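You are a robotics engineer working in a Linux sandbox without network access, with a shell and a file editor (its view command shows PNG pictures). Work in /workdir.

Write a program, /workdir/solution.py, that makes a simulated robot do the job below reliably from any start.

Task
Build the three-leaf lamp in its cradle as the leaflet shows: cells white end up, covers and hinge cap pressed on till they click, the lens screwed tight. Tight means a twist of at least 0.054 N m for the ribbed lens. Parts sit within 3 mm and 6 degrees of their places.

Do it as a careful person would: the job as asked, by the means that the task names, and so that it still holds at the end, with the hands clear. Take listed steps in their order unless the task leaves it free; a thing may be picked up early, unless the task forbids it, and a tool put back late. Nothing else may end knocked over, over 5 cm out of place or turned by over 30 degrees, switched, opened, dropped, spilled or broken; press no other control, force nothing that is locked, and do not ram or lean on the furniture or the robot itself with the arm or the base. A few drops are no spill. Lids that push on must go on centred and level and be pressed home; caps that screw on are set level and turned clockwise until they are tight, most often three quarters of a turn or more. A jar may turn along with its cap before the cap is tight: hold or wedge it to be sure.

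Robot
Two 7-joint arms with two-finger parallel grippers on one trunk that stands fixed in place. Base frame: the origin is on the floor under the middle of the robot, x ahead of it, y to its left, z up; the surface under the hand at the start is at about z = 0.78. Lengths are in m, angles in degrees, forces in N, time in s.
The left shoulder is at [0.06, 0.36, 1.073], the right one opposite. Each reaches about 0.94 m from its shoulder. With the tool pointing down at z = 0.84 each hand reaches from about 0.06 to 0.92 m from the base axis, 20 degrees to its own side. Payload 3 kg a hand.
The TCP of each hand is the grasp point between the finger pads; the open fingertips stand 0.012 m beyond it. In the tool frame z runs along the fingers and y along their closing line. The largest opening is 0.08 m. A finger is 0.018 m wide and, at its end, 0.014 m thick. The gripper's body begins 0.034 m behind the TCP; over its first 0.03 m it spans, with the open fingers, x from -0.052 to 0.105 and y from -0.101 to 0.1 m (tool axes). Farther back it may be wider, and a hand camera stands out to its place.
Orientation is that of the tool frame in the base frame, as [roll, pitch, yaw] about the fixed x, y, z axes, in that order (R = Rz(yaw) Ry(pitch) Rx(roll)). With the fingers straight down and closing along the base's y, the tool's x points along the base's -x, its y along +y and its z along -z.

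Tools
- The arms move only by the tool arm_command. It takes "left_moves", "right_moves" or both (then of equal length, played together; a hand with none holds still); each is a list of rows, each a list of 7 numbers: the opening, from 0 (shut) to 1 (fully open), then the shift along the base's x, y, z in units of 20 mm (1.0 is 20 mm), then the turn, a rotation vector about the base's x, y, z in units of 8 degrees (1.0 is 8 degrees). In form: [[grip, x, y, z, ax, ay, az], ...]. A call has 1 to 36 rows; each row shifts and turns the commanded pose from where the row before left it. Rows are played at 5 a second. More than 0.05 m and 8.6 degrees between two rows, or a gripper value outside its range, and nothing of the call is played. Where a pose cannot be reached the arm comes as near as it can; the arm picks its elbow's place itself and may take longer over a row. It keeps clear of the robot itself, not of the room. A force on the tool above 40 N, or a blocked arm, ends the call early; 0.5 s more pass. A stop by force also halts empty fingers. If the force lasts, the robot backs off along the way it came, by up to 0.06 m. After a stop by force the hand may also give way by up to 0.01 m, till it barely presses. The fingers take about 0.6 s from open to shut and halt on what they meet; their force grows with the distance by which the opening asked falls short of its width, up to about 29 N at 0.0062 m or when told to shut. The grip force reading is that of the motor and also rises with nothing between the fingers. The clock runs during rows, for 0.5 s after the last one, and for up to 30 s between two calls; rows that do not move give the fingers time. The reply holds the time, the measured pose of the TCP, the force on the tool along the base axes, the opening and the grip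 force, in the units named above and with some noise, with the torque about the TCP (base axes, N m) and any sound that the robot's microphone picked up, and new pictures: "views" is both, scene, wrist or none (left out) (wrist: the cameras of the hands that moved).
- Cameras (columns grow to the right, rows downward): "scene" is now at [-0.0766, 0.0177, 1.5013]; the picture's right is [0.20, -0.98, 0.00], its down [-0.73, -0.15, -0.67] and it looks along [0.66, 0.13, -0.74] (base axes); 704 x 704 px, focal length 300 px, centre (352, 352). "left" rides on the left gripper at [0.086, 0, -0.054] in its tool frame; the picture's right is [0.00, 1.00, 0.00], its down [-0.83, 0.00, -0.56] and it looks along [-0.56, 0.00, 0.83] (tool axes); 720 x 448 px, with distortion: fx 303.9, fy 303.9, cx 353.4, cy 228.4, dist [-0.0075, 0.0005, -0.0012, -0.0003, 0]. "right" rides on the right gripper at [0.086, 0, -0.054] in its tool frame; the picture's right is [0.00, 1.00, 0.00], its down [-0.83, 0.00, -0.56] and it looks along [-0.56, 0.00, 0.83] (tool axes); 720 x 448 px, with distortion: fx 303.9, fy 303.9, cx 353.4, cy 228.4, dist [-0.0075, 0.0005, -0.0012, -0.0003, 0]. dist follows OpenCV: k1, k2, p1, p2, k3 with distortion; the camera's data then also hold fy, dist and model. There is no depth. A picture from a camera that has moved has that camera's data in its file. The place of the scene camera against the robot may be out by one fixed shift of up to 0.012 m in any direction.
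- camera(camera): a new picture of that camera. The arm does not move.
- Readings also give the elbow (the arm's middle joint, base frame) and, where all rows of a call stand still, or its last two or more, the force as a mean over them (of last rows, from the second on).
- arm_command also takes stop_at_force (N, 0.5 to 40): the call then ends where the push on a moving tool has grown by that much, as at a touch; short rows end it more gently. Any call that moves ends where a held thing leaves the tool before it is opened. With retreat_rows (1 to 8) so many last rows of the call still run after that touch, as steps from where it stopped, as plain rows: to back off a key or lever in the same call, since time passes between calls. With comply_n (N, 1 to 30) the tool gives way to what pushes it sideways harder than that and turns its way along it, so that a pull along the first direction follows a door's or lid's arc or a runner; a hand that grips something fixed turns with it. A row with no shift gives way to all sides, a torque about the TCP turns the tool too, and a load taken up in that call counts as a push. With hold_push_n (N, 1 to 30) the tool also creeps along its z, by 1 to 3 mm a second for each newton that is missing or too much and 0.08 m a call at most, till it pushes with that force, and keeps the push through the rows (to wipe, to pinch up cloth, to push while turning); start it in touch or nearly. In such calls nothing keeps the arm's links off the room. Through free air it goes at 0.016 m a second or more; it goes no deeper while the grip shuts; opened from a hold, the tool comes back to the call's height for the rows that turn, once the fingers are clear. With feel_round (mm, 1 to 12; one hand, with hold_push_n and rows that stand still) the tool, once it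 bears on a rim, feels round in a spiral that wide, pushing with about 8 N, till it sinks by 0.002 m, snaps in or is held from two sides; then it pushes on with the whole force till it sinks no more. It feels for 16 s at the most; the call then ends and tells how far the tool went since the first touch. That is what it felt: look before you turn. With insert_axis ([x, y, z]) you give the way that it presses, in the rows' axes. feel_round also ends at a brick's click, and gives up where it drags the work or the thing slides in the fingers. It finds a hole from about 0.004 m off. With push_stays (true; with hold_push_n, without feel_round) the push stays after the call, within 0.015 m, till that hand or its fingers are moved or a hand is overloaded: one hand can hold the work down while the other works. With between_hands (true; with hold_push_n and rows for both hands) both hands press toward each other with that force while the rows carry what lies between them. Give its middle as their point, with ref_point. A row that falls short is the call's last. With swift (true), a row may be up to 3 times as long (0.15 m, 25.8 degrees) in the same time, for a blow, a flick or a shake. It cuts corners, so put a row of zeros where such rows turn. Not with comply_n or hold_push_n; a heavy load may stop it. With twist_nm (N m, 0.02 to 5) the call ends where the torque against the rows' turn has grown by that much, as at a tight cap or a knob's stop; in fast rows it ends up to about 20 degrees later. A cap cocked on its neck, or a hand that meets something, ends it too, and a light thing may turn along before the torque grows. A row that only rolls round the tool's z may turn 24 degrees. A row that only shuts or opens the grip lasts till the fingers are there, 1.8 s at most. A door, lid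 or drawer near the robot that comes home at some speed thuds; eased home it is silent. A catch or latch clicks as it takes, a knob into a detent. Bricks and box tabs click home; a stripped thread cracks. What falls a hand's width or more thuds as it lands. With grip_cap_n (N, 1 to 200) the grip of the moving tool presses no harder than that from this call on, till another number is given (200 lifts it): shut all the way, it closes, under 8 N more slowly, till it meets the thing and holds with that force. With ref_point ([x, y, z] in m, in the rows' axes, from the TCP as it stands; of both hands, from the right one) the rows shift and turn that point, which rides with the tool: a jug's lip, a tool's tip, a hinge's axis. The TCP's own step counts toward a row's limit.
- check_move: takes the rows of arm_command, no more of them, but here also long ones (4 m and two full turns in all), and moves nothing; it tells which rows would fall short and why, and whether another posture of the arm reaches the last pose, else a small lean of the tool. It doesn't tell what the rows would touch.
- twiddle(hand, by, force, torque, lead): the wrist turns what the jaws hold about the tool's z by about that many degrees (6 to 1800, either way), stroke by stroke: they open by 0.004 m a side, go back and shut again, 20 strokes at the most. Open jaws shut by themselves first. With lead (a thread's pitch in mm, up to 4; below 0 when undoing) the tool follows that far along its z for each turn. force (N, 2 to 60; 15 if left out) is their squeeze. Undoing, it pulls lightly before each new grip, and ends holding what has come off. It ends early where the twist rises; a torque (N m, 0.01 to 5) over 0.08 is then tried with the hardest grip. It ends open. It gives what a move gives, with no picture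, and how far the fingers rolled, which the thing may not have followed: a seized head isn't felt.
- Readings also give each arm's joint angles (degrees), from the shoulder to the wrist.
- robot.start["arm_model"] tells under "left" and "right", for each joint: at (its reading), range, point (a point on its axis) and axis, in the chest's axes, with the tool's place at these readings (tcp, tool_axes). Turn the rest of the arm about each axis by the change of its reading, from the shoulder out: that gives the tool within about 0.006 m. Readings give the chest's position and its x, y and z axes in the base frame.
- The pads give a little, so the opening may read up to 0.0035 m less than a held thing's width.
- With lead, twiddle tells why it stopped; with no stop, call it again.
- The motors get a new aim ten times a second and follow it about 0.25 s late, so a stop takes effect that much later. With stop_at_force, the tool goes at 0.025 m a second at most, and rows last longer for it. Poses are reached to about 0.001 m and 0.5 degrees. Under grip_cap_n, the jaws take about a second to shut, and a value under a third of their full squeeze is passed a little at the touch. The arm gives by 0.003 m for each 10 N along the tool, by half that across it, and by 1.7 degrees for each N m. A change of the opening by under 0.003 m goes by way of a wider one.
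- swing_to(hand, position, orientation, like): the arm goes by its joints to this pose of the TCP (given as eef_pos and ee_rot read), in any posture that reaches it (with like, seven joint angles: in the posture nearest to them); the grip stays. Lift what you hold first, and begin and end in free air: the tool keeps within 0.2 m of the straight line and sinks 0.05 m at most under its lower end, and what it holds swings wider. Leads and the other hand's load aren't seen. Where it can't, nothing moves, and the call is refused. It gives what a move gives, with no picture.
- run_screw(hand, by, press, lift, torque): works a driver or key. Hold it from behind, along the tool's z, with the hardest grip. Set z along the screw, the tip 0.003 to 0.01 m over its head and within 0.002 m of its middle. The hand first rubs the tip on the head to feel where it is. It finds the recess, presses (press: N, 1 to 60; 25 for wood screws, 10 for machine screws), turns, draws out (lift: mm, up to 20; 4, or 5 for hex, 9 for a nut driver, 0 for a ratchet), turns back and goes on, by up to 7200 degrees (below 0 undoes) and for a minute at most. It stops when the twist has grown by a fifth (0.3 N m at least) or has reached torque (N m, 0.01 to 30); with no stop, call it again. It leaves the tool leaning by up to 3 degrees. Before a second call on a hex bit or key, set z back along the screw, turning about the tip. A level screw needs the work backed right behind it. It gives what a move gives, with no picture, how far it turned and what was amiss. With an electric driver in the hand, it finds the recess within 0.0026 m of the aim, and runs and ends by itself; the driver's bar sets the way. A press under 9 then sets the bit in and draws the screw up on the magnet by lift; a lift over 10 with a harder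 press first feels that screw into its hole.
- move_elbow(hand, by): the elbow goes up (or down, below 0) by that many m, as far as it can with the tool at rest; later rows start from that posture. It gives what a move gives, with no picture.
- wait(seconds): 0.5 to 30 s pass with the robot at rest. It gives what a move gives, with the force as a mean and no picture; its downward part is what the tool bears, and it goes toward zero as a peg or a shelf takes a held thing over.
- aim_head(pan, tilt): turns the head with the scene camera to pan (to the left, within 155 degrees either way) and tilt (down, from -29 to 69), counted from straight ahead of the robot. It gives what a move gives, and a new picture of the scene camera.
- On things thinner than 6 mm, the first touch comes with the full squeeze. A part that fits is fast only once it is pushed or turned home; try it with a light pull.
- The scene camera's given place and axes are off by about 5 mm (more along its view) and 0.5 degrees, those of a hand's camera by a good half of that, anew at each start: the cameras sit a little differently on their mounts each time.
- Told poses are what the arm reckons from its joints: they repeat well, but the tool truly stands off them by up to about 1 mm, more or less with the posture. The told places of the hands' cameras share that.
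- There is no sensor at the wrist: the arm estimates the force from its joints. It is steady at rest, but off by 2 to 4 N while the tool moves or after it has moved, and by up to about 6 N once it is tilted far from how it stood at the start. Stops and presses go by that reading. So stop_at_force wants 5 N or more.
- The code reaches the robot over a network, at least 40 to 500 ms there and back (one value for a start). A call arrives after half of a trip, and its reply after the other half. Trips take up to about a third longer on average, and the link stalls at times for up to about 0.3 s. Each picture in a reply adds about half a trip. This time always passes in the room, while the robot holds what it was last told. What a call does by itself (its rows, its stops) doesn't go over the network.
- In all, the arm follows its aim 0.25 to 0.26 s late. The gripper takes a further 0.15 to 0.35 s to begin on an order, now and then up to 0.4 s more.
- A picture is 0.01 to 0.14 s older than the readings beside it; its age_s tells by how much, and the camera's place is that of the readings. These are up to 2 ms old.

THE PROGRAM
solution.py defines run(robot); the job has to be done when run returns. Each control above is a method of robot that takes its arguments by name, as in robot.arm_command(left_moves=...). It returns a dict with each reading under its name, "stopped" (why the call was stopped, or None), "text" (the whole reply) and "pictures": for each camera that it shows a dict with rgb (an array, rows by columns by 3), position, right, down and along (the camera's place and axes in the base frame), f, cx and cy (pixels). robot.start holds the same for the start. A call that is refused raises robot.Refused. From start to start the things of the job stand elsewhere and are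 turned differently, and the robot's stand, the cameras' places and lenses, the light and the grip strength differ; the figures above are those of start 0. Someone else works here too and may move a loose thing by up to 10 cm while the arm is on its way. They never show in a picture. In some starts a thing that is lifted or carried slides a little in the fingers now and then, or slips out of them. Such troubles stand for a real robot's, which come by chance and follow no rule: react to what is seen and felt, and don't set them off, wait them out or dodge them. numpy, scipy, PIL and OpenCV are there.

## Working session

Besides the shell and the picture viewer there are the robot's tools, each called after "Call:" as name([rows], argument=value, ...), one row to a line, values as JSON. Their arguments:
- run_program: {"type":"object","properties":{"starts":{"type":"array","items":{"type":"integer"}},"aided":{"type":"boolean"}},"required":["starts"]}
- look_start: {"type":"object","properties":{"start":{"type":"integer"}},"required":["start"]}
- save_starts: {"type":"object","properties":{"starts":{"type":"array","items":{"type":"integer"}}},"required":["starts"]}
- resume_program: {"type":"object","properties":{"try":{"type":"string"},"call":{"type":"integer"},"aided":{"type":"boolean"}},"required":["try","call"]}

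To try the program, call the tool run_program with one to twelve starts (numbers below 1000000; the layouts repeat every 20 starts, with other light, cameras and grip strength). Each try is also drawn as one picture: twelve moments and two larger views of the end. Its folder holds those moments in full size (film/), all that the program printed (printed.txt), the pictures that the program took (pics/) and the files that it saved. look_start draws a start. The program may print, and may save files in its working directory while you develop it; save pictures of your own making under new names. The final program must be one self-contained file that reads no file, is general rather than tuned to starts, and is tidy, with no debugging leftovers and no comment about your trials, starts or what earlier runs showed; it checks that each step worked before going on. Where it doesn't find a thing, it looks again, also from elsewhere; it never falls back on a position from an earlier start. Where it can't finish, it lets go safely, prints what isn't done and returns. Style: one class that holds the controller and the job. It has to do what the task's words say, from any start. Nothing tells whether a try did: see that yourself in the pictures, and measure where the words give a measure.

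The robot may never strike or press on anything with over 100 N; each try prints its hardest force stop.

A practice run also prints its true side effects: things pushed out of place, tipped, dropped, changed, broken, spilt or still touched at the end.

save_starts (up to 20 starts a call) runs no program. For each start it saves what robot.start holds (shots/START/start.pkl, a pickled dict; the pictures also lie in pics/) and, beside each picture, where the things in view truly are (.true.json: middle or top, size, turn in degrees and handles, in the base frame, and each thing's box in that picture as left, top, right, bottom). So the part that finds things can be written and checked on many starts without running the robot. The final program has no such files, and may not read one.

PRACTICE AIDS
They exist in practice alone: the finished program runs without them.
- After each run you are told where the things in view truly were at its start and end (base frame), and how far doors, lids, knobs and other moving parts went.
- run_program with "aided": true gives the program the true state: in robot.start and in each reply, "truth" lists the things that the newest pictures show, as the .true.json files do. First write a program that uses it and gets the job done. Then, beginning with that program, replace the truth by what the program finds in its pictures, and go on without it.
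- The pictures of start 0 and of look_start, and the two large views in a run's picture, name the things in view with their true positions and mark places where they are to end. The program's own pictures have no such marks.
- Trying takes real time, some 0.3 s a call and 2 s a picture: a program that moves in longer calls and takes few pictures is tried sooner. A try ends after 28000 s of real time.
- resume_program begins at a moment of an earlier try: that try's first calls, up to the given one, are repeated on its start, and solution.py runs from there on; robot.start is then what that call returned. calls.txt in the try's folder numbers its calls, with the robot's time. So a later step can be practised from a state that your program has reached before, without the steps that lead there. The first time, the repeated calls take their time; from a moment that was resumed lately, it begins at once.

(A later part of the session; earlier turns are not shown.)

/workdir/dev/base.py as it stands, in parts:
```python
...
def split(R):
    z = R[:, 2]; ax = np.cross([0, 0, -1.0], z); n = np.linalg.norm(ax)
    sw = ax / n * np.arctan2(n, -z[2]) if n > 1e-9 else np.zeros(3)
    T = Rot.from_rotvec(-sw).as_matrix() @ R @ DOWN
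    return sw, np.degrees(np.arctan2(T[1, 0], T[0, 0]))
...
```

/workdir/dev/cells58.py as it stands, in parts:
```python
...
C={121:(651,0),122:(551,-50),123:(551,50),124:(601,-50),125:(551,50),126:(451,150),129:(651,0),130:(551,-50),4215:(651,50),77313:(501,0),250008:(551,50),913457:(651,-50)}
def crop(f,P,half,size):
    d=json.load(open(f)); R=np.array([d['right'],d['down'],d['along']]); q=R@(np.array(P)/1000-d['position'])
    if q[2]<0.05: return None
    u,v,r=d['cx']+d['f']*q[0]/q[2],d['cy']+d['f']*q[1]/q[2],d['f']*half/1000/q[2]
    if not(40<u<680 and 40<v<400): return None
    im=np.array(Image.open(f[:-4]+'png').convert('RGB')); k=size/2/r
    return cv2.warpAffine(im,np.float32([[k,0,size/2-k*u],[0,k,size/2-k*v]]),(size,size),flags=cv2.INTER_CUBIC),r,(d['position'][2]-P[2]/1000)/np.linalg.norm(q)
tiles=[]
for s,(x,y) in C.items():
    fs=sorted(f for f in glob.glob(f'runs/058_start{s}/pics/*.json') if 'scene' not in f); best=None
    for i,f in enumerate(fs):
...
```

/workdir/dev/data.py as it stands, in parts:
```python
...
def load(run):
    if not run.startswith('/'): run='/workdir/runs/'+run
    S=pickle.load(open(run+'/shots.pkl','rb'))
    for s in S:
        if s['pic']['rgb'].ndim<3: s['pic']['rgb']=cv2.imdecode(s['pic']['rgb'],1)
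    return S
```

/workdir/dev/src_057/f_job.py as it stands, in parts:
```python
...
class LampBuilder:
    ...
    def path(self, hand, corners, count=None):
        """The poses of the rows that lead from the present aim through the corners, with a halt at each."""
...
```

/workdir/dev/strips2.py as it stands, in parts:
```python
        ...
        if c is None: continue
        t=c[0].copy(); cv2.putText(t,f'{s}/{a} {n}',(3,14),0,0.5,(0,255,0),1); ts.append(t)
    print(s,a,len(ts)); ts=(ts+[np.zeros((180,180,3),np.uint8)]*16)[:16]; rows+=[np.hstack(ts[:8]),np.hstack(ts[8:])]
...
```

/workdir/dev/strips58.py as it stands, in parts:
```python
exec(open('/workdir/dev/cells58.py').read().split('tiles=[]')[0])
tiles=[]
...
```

View /workdir/v/cells58.png

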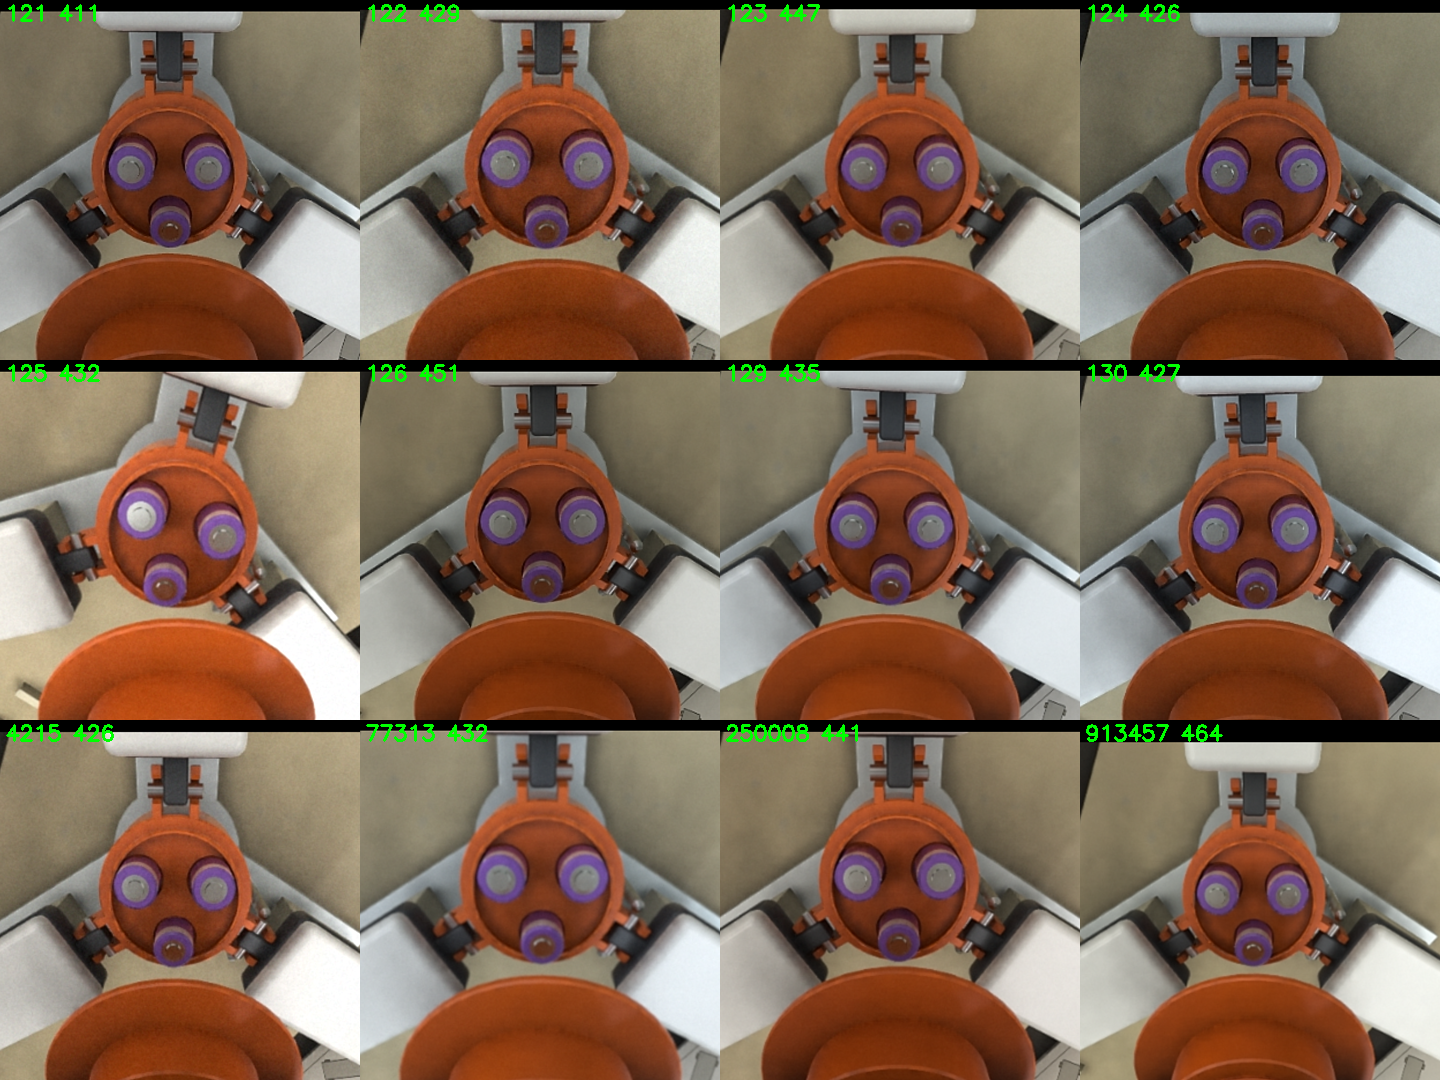

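View /workdir/v/strips58.png

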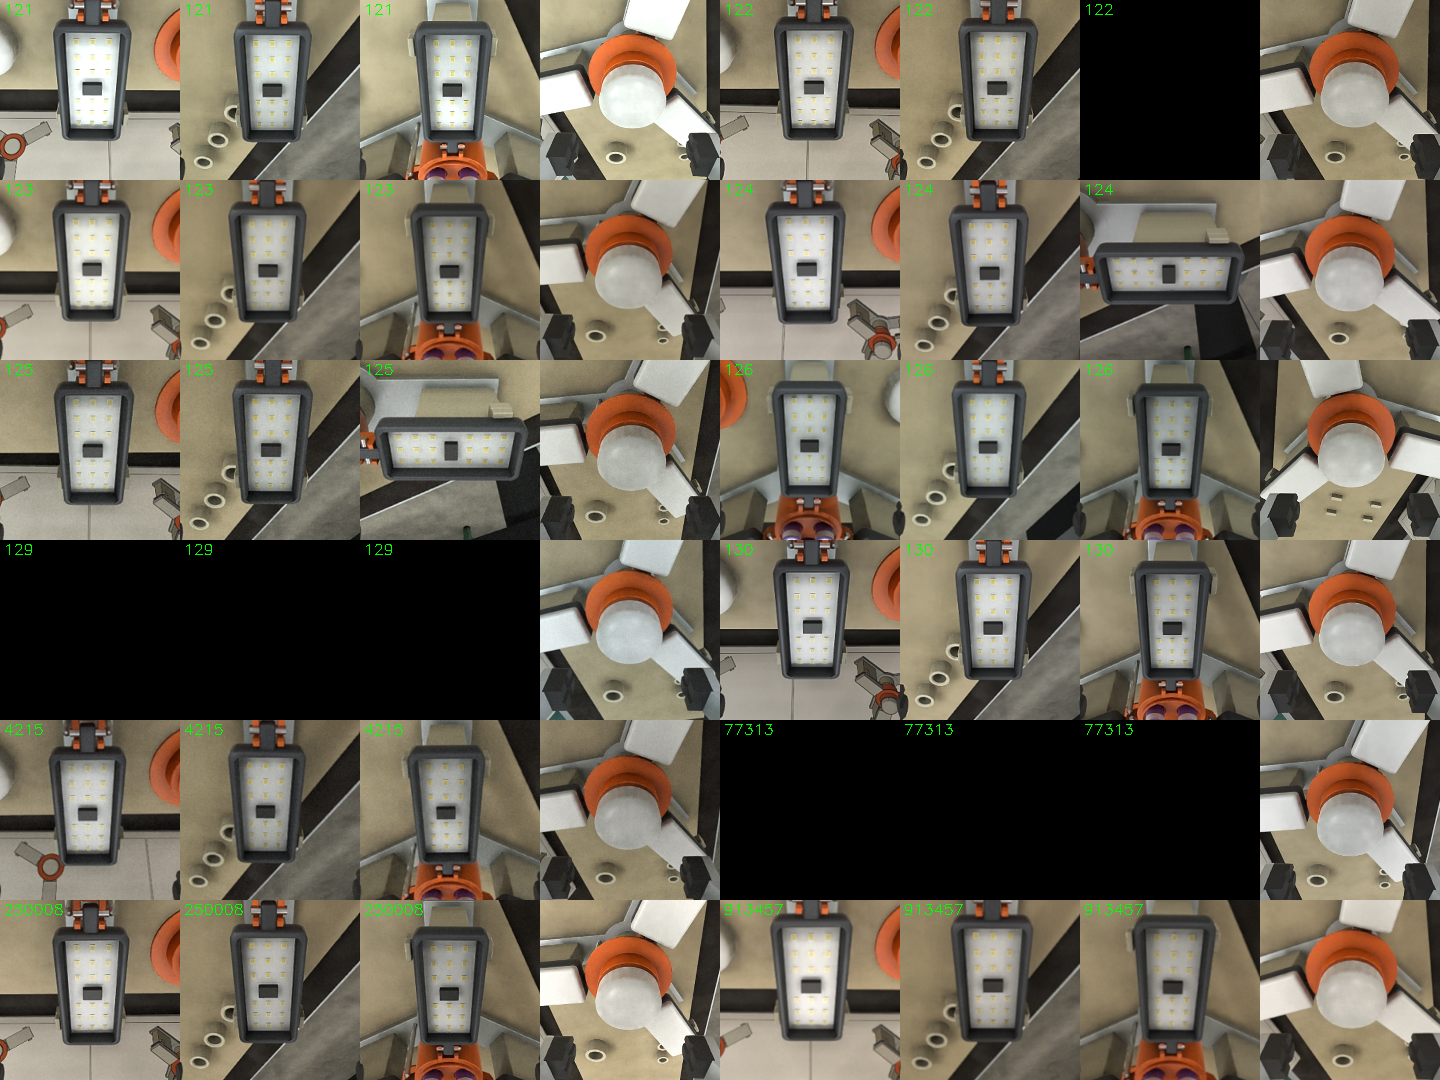

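```bash
cd /workdir; ls runs/058_start126; head -20 runs/058_start126/calls.txt | cut -c1-250; wc -l runs/058_start126/calls.txt; ls runs/058_start126/pics | wc -l
```

```text
calls.txt
film
film.png
pics
printed.txt
solution.py
1 2.1 s arm_command
2 2.3 s camera
3 4.4 s arm_command
4 4.7 s camera
5 8.0 s arm_command
6 9.9 s arm_command
7 10.2 s camera
8 12.5 s arm_command
9 12.7 s camera
10 15.5 s arm_command
11 15.7 s camera
12 18.3 s arm_command
13 18.5 s camera
14 21.2 s arm_command
15 21.4 s camera
16 27.4 s arm_command
17 29.1 s arm_command
18 29.3 s camera
19 31.6 s arm_command
20 31.8 s camera
454 runs/058_start126/calls.txt
302
```

```bash
cd /workdir; cat > dev/strips58b.py <<'E'
exec(open('/workdir/dev/cells58.py').read().split('tiles=[]')[0])
rows=[]
for s,a in ((122,240),(129,0),(129,120),(129,240),(77313,0),(77313,120),(77313,240)):
    x,y=C[s]; P=(x+86*np.cos(np.radians(a)),y+86*np.sin(np.radians(a)),863); ts=[]
    for f in sorted(f for f in glob.glob(f'runs/058_start{s}/pics/*.json') if 'scene' not in f):
        d=json.load(open(f)); n=int(os.path.basename(f)[:3])
        if n<215 or not 0.970<d['position'][2]<0.986 or np.hypot(d['position'][0]*1000-P[0],d['position'][1]*1000-P[1])>105: continue
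        c=crop(f,P,58,150)
        if c is None: continue
        t=c[0].copy(); cv2.putText(t,f'{s}/{a} {n}',(3,14),0,0.45,(0,255,0),1); ts.append(t)
    print(s,a,len(ts)); ts=(ts+[np.zeros((150,150,3),np.uint8)]*10)[:10]; rows.append(np.hstack(ts))
Image.fromarray(np.vstack(rows)).save('v/strips58b.png')
E
python3 dev/strips58b.py; sed -n 300,454p runs/058_start126/calls.txt | tr '\n' ';' | cut -c1-5000
```

```text
122 240 3
129 0 1
129 120 2
129 240 3
77313 0 1
77313 120 2
77313 240 4
300 483.1 s arm_command;301 483.2 s camera;302 484.8 s arm_command;303 485.0 s camera;304 486.5 s arm_command;305 486.7 s camera;306 488.6 s arm_command;307 488.8 s camera;308 490.6 s arm_command;309 491.7 s arm_command;310 493.3 s arm_command;311 493.5 s camera;312 500.6 s arm_command;313 505.0 s arm_command;314 507.4 s arm_command;315 508.5 s arm_command;316 512.9 s arm_command;317 516.6 s arm_command;318 516.8 s camera;319 518.5 s arm_command;320 518.7 s camera;321 521.0 s arm_command;322 521.2 s camera;323 523.3 s arm_command;324 523.6 s camera;325 530.0 s check_move;326 536.2 s arm_command;327 536.4 s camera;328 537.8 s arm_command;329 539.9 s arm_command;330 541.6 s arm_command;331 542.9 s arm_command;332 544.2 s arm_command;333 550.3 s arm_command;334 550.5 s camera;335 552.2 s arm_command;336 552.5 s camera;337 555.2 s check_move;338 557.4 s arm_command;339 557.6 s camera;340 558.9 s arm_command;341 561.0 s arm_command;342 562.9 s arm_command;343 564.1 s arm_command;344 564.4 s check_move;345 569.0 s arm_command;346 569.2 s camera;347 571.5 s arm_command;348 571.8 s camera;349 573.3 s arm_command;350 573.5 s camera;351 575.4 s arm_command;352 575.6 s camera;353 577.2 s arm_command;354 578.4 s arm_command;355 579.9 s arm_command;356 580.1 s camera;357 586.6 s arm_command;358 592.0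 s swing_to;359 596.0 s arm_command;360 598.3 s arm_command;361 599.5 s arm_command;362 603.5 s arm_command;363 607.2 s arm_command;364 607.4 s camera;365 609.2 s arm_command;366 609.4 s camera;367 610.6 s check_move;368 615.6 s arm_command;369 615.8 s camera;370 617.1 s arm_command;371 619.3 s arm_command;372 621.2 s arm_command;373 622.5 s arm_command;374 622.8 s check_move;375 629.2 s arm_command;376 629.4 s camera;377 631.9 s arm_command;378 632.1 s camera;379 633.7 s arm_command;380 633.9 s camera;381 635.8 s arm_command;382 636.0 s camera;383 637.8 s arm_command;384 639.0 s arm_command;385 640.5 s arm_command;386 640.7 s camera;387 646.5 s arm_command;388 651.2 s arm_command;389 653.6 s arm_command;390 654.7 s arm_command;391 657.3 s arm_command;392 657.6 s camera;393 659.4 s arm_command;394 659.6 s camera;395 663.5 s check_move;396 667.4 s arm_command;397 667.6 s camera;398 669.1 s arm_command;399 671.2 s arm_command;400 673.0 s arm_command;401 674.3 s arm_command;402 674.8 s check_move;403 677.6 s arm_command;404 677.8 s camera;405 680.1 s arm_command;406 680.4 s camera;407 682.5 s arm_command;408 684.1 s arm_command;409 684.3 s camera;410 686.0 s arm_command;411 686.2 s camera;412 688.2 s arm_command;413 688.4 s camera;414 689.9 s arm_command;415 691.0 s arm_command;416 692.5 s arm_command;417 692.7 s camera;418 695.6 s arm_command;419 698.0 s arm_command;420 699.1 s arm_command;421 702.1 s arm_command;422 702.4 s camera;423 704.1 s arm_command;424 704.3 s camera;425 711.1 s arm_command;426 711.3 s check_move;427 717.1 s arm_command;428 717.3 s camera;429 718.6 s arm_command;430 720.7 s arm_command;431 722.5 s arm_command;432 723.9 s arm_command;433 724.1 s check_move;434 726.8 s arm_command;435 727.0 s camera;436 729.5 s arm_command;437 729.7 s camera;438 731.2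 s arm_command;439 731.4 s camera;440 733.2 s arm_command;441 733.4 s camera;442 735.5 s arm_command;443 736.7 s arm_command;444 737.8 s arm_command;445 739.5 s arm_command;446 739.7 s camera;447 745.6 s arm_command;448 749.8 s arm_command;449 750.0 s camera;450 753.0 s arm_command;451 816.4 s twiddle;452 830.2 s twiddle;453 832.1 s arm_command;454 836.3 s arm_command;
```

View /workdir/v/strips58b.png

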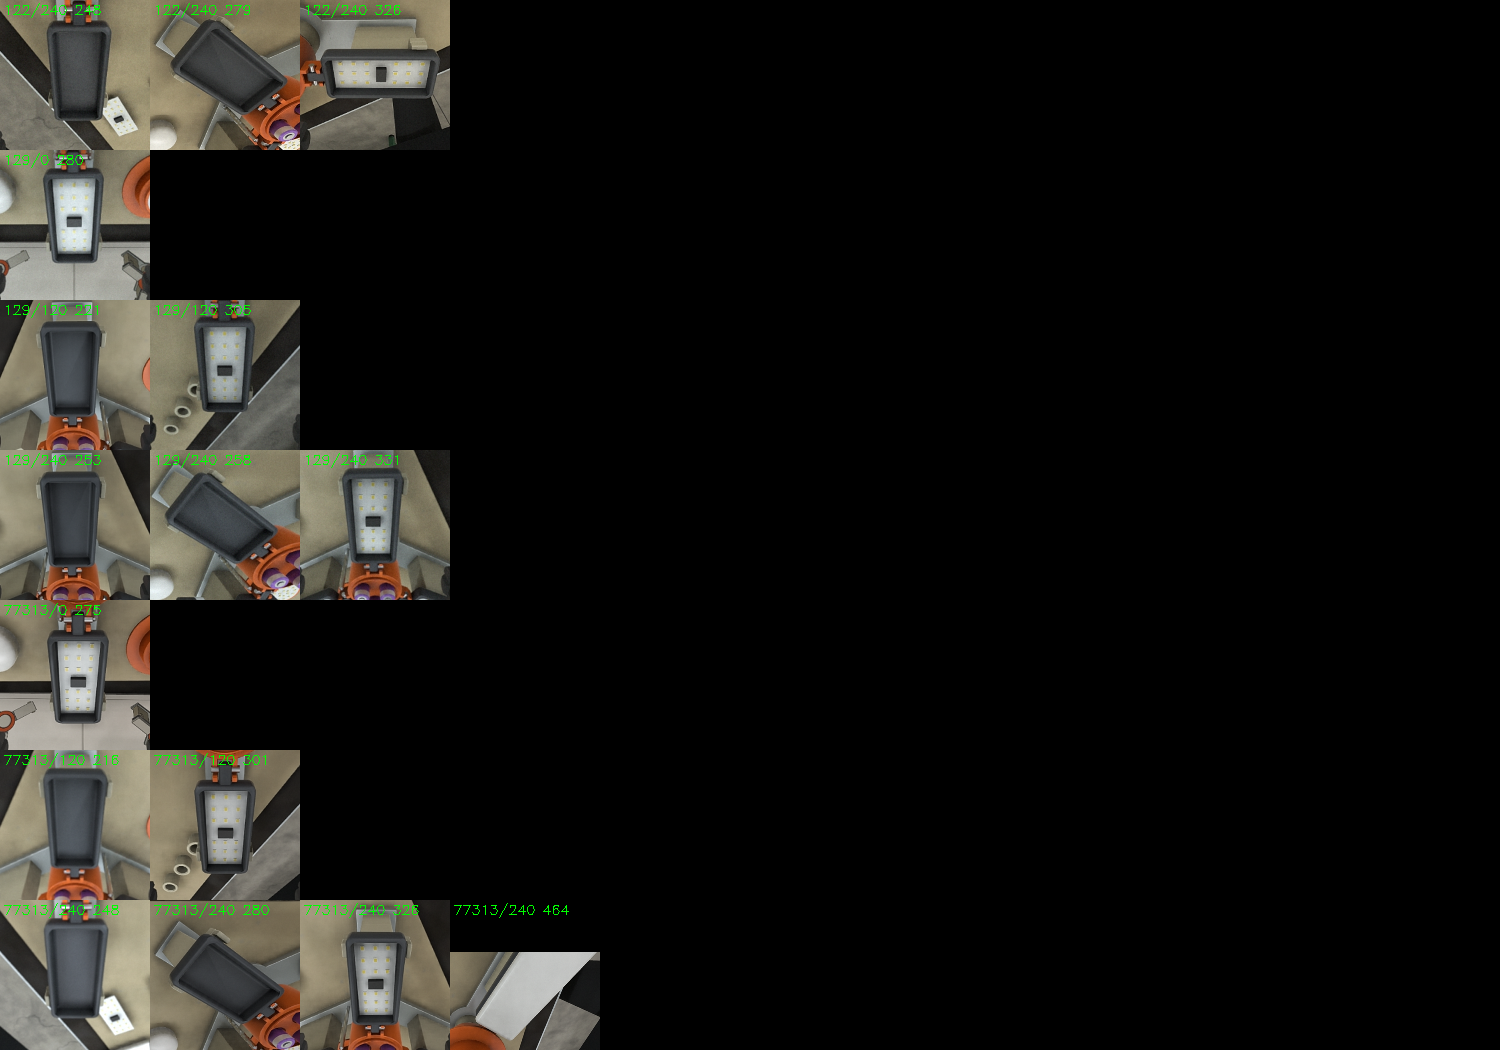

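```bash
cd /workdir; ls runs/058_start126/pics | grep png | sed -n 95,125p | tr '\n' ' '; python3 - <<'E'
import json,glob,os
for f in sorted(glob.glob('/workdir/runs/058_start126/pics/*.json')):
    n=int(os.path.basename(f)[:3])
    if 335<=n<=375:
        d=json.load(open(f)); print(os.path.basename(f), [round(v,3) for v in d['position']], {k:v for k,v in d.items() if 'time' in k})
E
```

```text
297_right.png 299_right.png 301_right.png 304_right.png 312_right.png 314_right.png 316_right.png 318_right.png 322_right.png 324_right.png 326_right.png 330_right.png 337_right.png 339_right.png 341_right.png 343_right.png 345_right.png 350_right.png 358_right.png 360_right.png 362_right.png 364_right.png 367_right.png 375_right.png 377_right.png 380_right.png 387_right.png 389_right.png 392_right.png 394_right.png 398_right.png 337_right.json [0.626, 0.15, 0.968] {}
339_right.json [0.625, 0.151, 0.95] {}
341_right.json [0.625, 0.151, 0.948] {}
343_right.json [0.624, 0.152, 0.948] {}
345_right.json [0.624, 0.152, 0.941] {}
350_right.json [0.625, 0.152, 0.993] {}
358_right.json [0.489, -0.27, 0.984] {}
360_right.json [0.488, -0.18, 0.984] {}
362_right.json [0.423, -0.225, 0.984] {}
364_right.json [0.537, -0.224, 0.997] {}
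367_right.json [0.551, -0.337, 0.883] {}
375_right.json [0.372, -0.201, 0.985] {}
```

```bash
cd /workdir; python3 - <<'E'
import cv2,numpy as np
ts=[]
for n in (358,360,362,364,367,375,377,380,387):
    im=cv2.imread(f'/workdir/runs/058_start126/pics/{n}_right.png'); im=cv2.resize(im,(540,336),interpolation=cv2.INTER_AREA)
    cv2.putText(im,str(n),(5,22),0,0.8,(0,255,0),2); ts.append(im)
cv2.imwrite('/workdir/v/s126.png',np.vstack([np.hstack(ts[i:i+3]) for i in (0,3,6)]))
E
grep -n "did not shut" -B48 -A12 solution.py | sed -n 1,110p
```

```text
1625-            self.park(OTHER[plan.pick.hand])
1626-            heights = ((plan.pick.pose, (60, 0, 120)), (plan.onward.pose, (60, 0)))
1627-            if self.reaches(plan.pick.hand, [shift(z=up) @ pose for pose, ups in heights for up in ups]):
1628-                return plan
1629-        part.refusals += 1
1630-        return None
1631-
1632-    def shove(self, part):
1633-        """Slides a part that no hand can grip where it lies into the open."""
1634-        ways = shoves(part, self.hands_for(centre(part)), self.cradle.pose, self.world(part), self.shoved_at)
1635-        for way in islice(ways, 20):
1636-            hand, pose = way.tool.hand, way.tool.pose
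1637-            self.park(OTHER[hand])
1638-            if self.reaches(hand, [pose @ shift(z=-60), pose, shift(*way.step) @ pose]):
1639-                break
1640-        else:
1641-            raise Setback(f"no hand can get at the {part.kind}")
1642-        self.shoved_at.append(way.touch)
1643-        self.opening[hand] = way.opening
1644-        self.travel(hand, pose @ shift(z=-60))
1645-        self.move(hand, shift(z=2 * way.on_top) @ pose, force=6)
1646-        if way.on_top:
1647-            self.move(hand, shift(z=-25) @ pose, force=6)
1648-            start = self.aim[hand]
1649-            self.move(hand, *[start] * 3, shift(*way.step) @ start, force=15, hold_push_n=5, insert_axis=[0, 0, -1])
1650-        else:
1651-            self.move(hand, shift(*way.step) @ self.aim[hand], force=7)
1652-        part.pose = shift(*(self.tool(hand) - pose)[:2, 3]) @ part.pose
1653-        free = shift(*(4 * UP if way.on_top else -4 * unit(way.step))) @ self.aim[hand]
1654-        self.move(hand, free, free @ shift(z=-60))
1655-
1656-    def grasp(self, hand, part, grip, views, beyond=0):
1657-        """From just in front of the part: makes sure that it is still there, and shuts the fingers on it."""
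1658-        view, others = self.look(hand), self.world(part)
1659-        freedom = np.array((1.5, 1.5, 0.2, 0.15, 0.15, 2) if part.flat else (1.5, 1.5, 1.5, 2, 2, 2))
1660-        check = fit(fit([part], [view] + views, others, freedom).items, [view], others, freedom / 4)
1661-        if check.support < 0.35:
1662-            raise Setback(f"the {part.kind} is not where it was")
1663-        part.pose = check.items[0].pose
1664-        goal = part.pose @ grip.take
1665-        self.move(hand, goal @ shift(z=-30))
1666-        self.move(hand, goal @ shift(z=beyond), force=6 if beyond else 8)
1667-        if norm(self.tool(hand)[:3, 3] - goal[:3, 3]) > 3.5:
1668-            raise Setback(f"the fingers met something on their way to the {part.kind}")
1669-        self.grip(hand, 0)
1670-        if self.width(hand) > grip.width + 1:
1671-            self.grip(hand, 0)
1672-        if not -4 < self.width(hand) - grip.width < 2:
1673:            raise Setback(f"the fingers did not shut on the {part.kind} as they should")
1674-        self.loose = [item for item in self.loose if item is not part]
1675-        self.held[hand] = thing(part.kind, part.form, inv(grip.pose))
1676-        self.held[hand].width = grip.width
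1677-
1678-    def pick_up(self, part, pick, views):
1679-        """Goes to the part, grips it as planned and lifts it."""
1680-        by_its_tab = part.kind == "strip" and pick.grip.width < 15
1681-        self.opening[pick.hand] = pick.opening
1682-        try:
1683-            self.travel(pick.hand, pick.pose @ shift(z=-45))
1684-            self.grasp(pick.hand, part, pick.grip, views, 2 * by_its_tab)
1685-        except Setback:
```

View /workdir/v/s126.png

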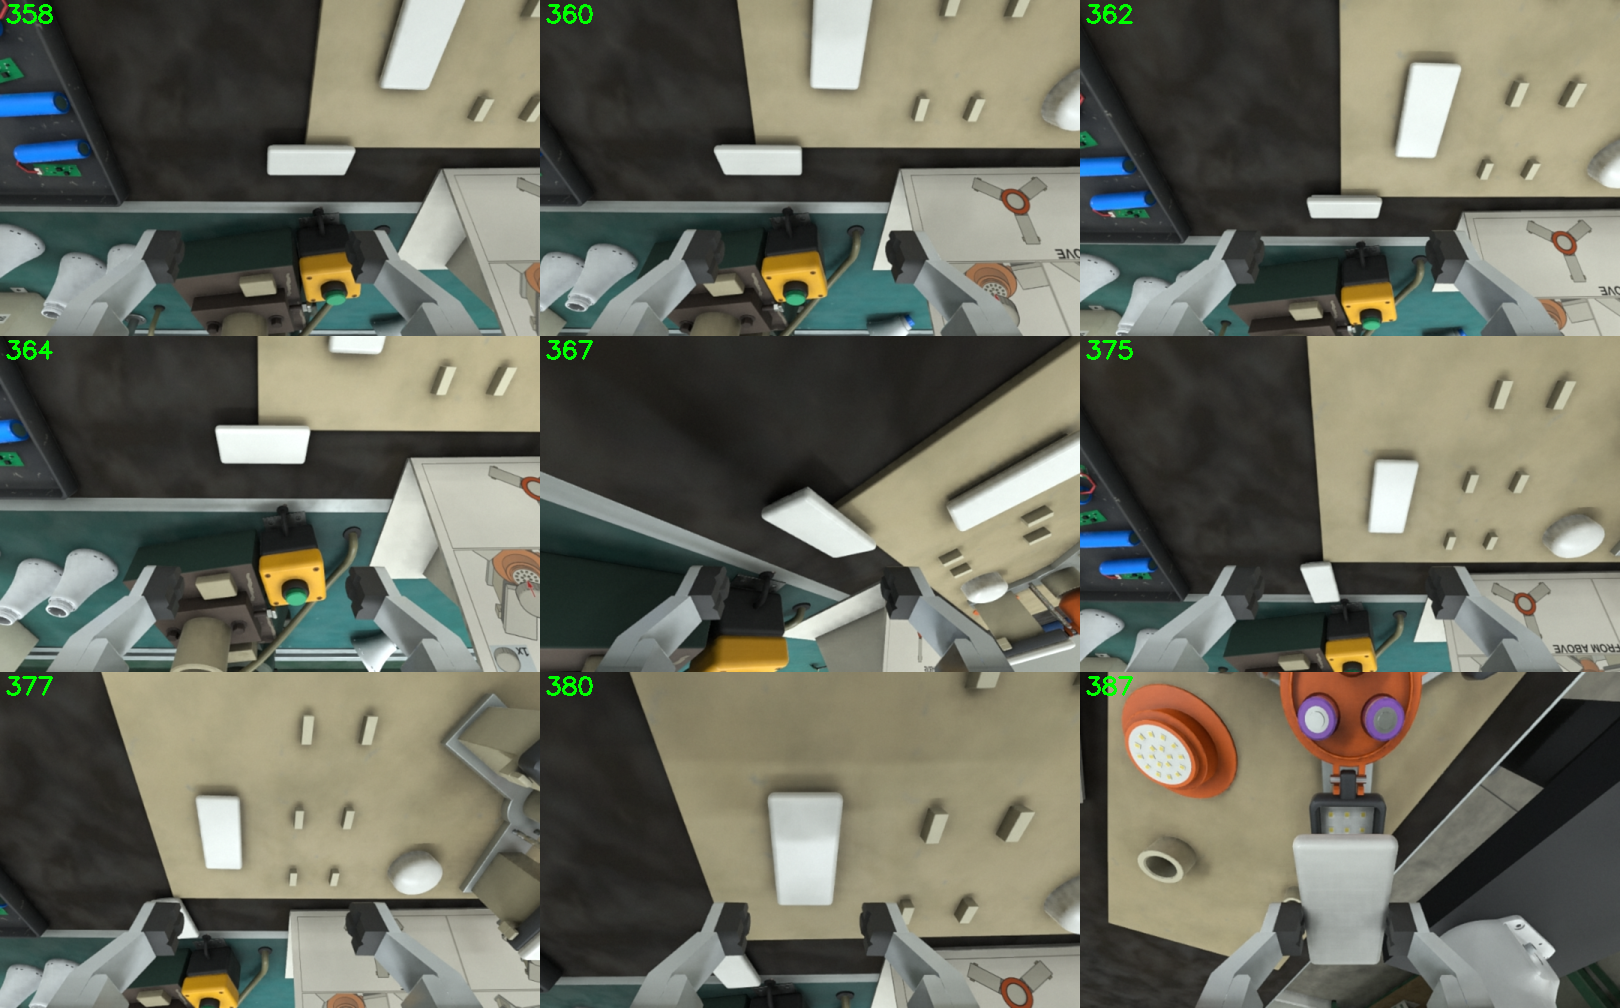

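```bash
cd /workdir; md5sum solution.py runs/057_start*/solution.py runs/058_start*/solution.py | awk '{print $1}' | sort | uniq -c; for d in runs/057_start* runs/058_start*; do echo "$(basename $d): $(tr '\n' '|' < $d/printed.txt)"; done; grep -n "^import\|^from\|open(\|^class \|^def run" solution.py
```

```text
     25 2743906b8a808470c3405d47eb05bada
057_start112: the lamp is built|
057_start113: the lamp is built|
057_start114: the lamp is built|
057_start115: setback: the leaf is not where it was|setback: the lens is not where it was|the lamp is built|
057_start116: the lamp is built|
057_start117: the lamp is built|
057_start118: the lamp is built|
057_start119: the lamp is built|
057_start120: the lamp is built|
057_start127: setback: the hub slipped out of the fingers|the lamp is built|
057_start128: the lamp is built|
057_start131: the lamp is built|
058_start121: the lamp is built|
058_start122: setback: the leaf is not where it was|the lamp is built|
058_start123: the lamp is built|
058_start124: setback: the cover is not where it was|the lamp is built|
058_start125: setback: the leaf is not where it was|the lamp is built|
058_start126: setback: the fingers did not shut on the cover as they should|the lamp is built|
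058_start129: setback: the leaf is not where it was|the lamp is built|
058_start130: the lamp is built|
058_start250008: the lamp is built|
058_start4215: the lamp is built|
058_start77313: the lamp is built|
058_start913457: the lamp is built|
7:from collections import Counter
8:from contextlib import suppress
9:from functools import lru_cache, partial
10:from itertools import islice, product
11:from types import SimpleNamespace as Record
13:import cv2
14:import numpy as np
15:from numpy.linalg import inv, norm
16:from scipy.spatial import ConvexHull
17:from scipy.spatial.transform import Rotation
1206:class Setback(Exception):
1210:class LampBuilder:
2060:def run(robot):
```

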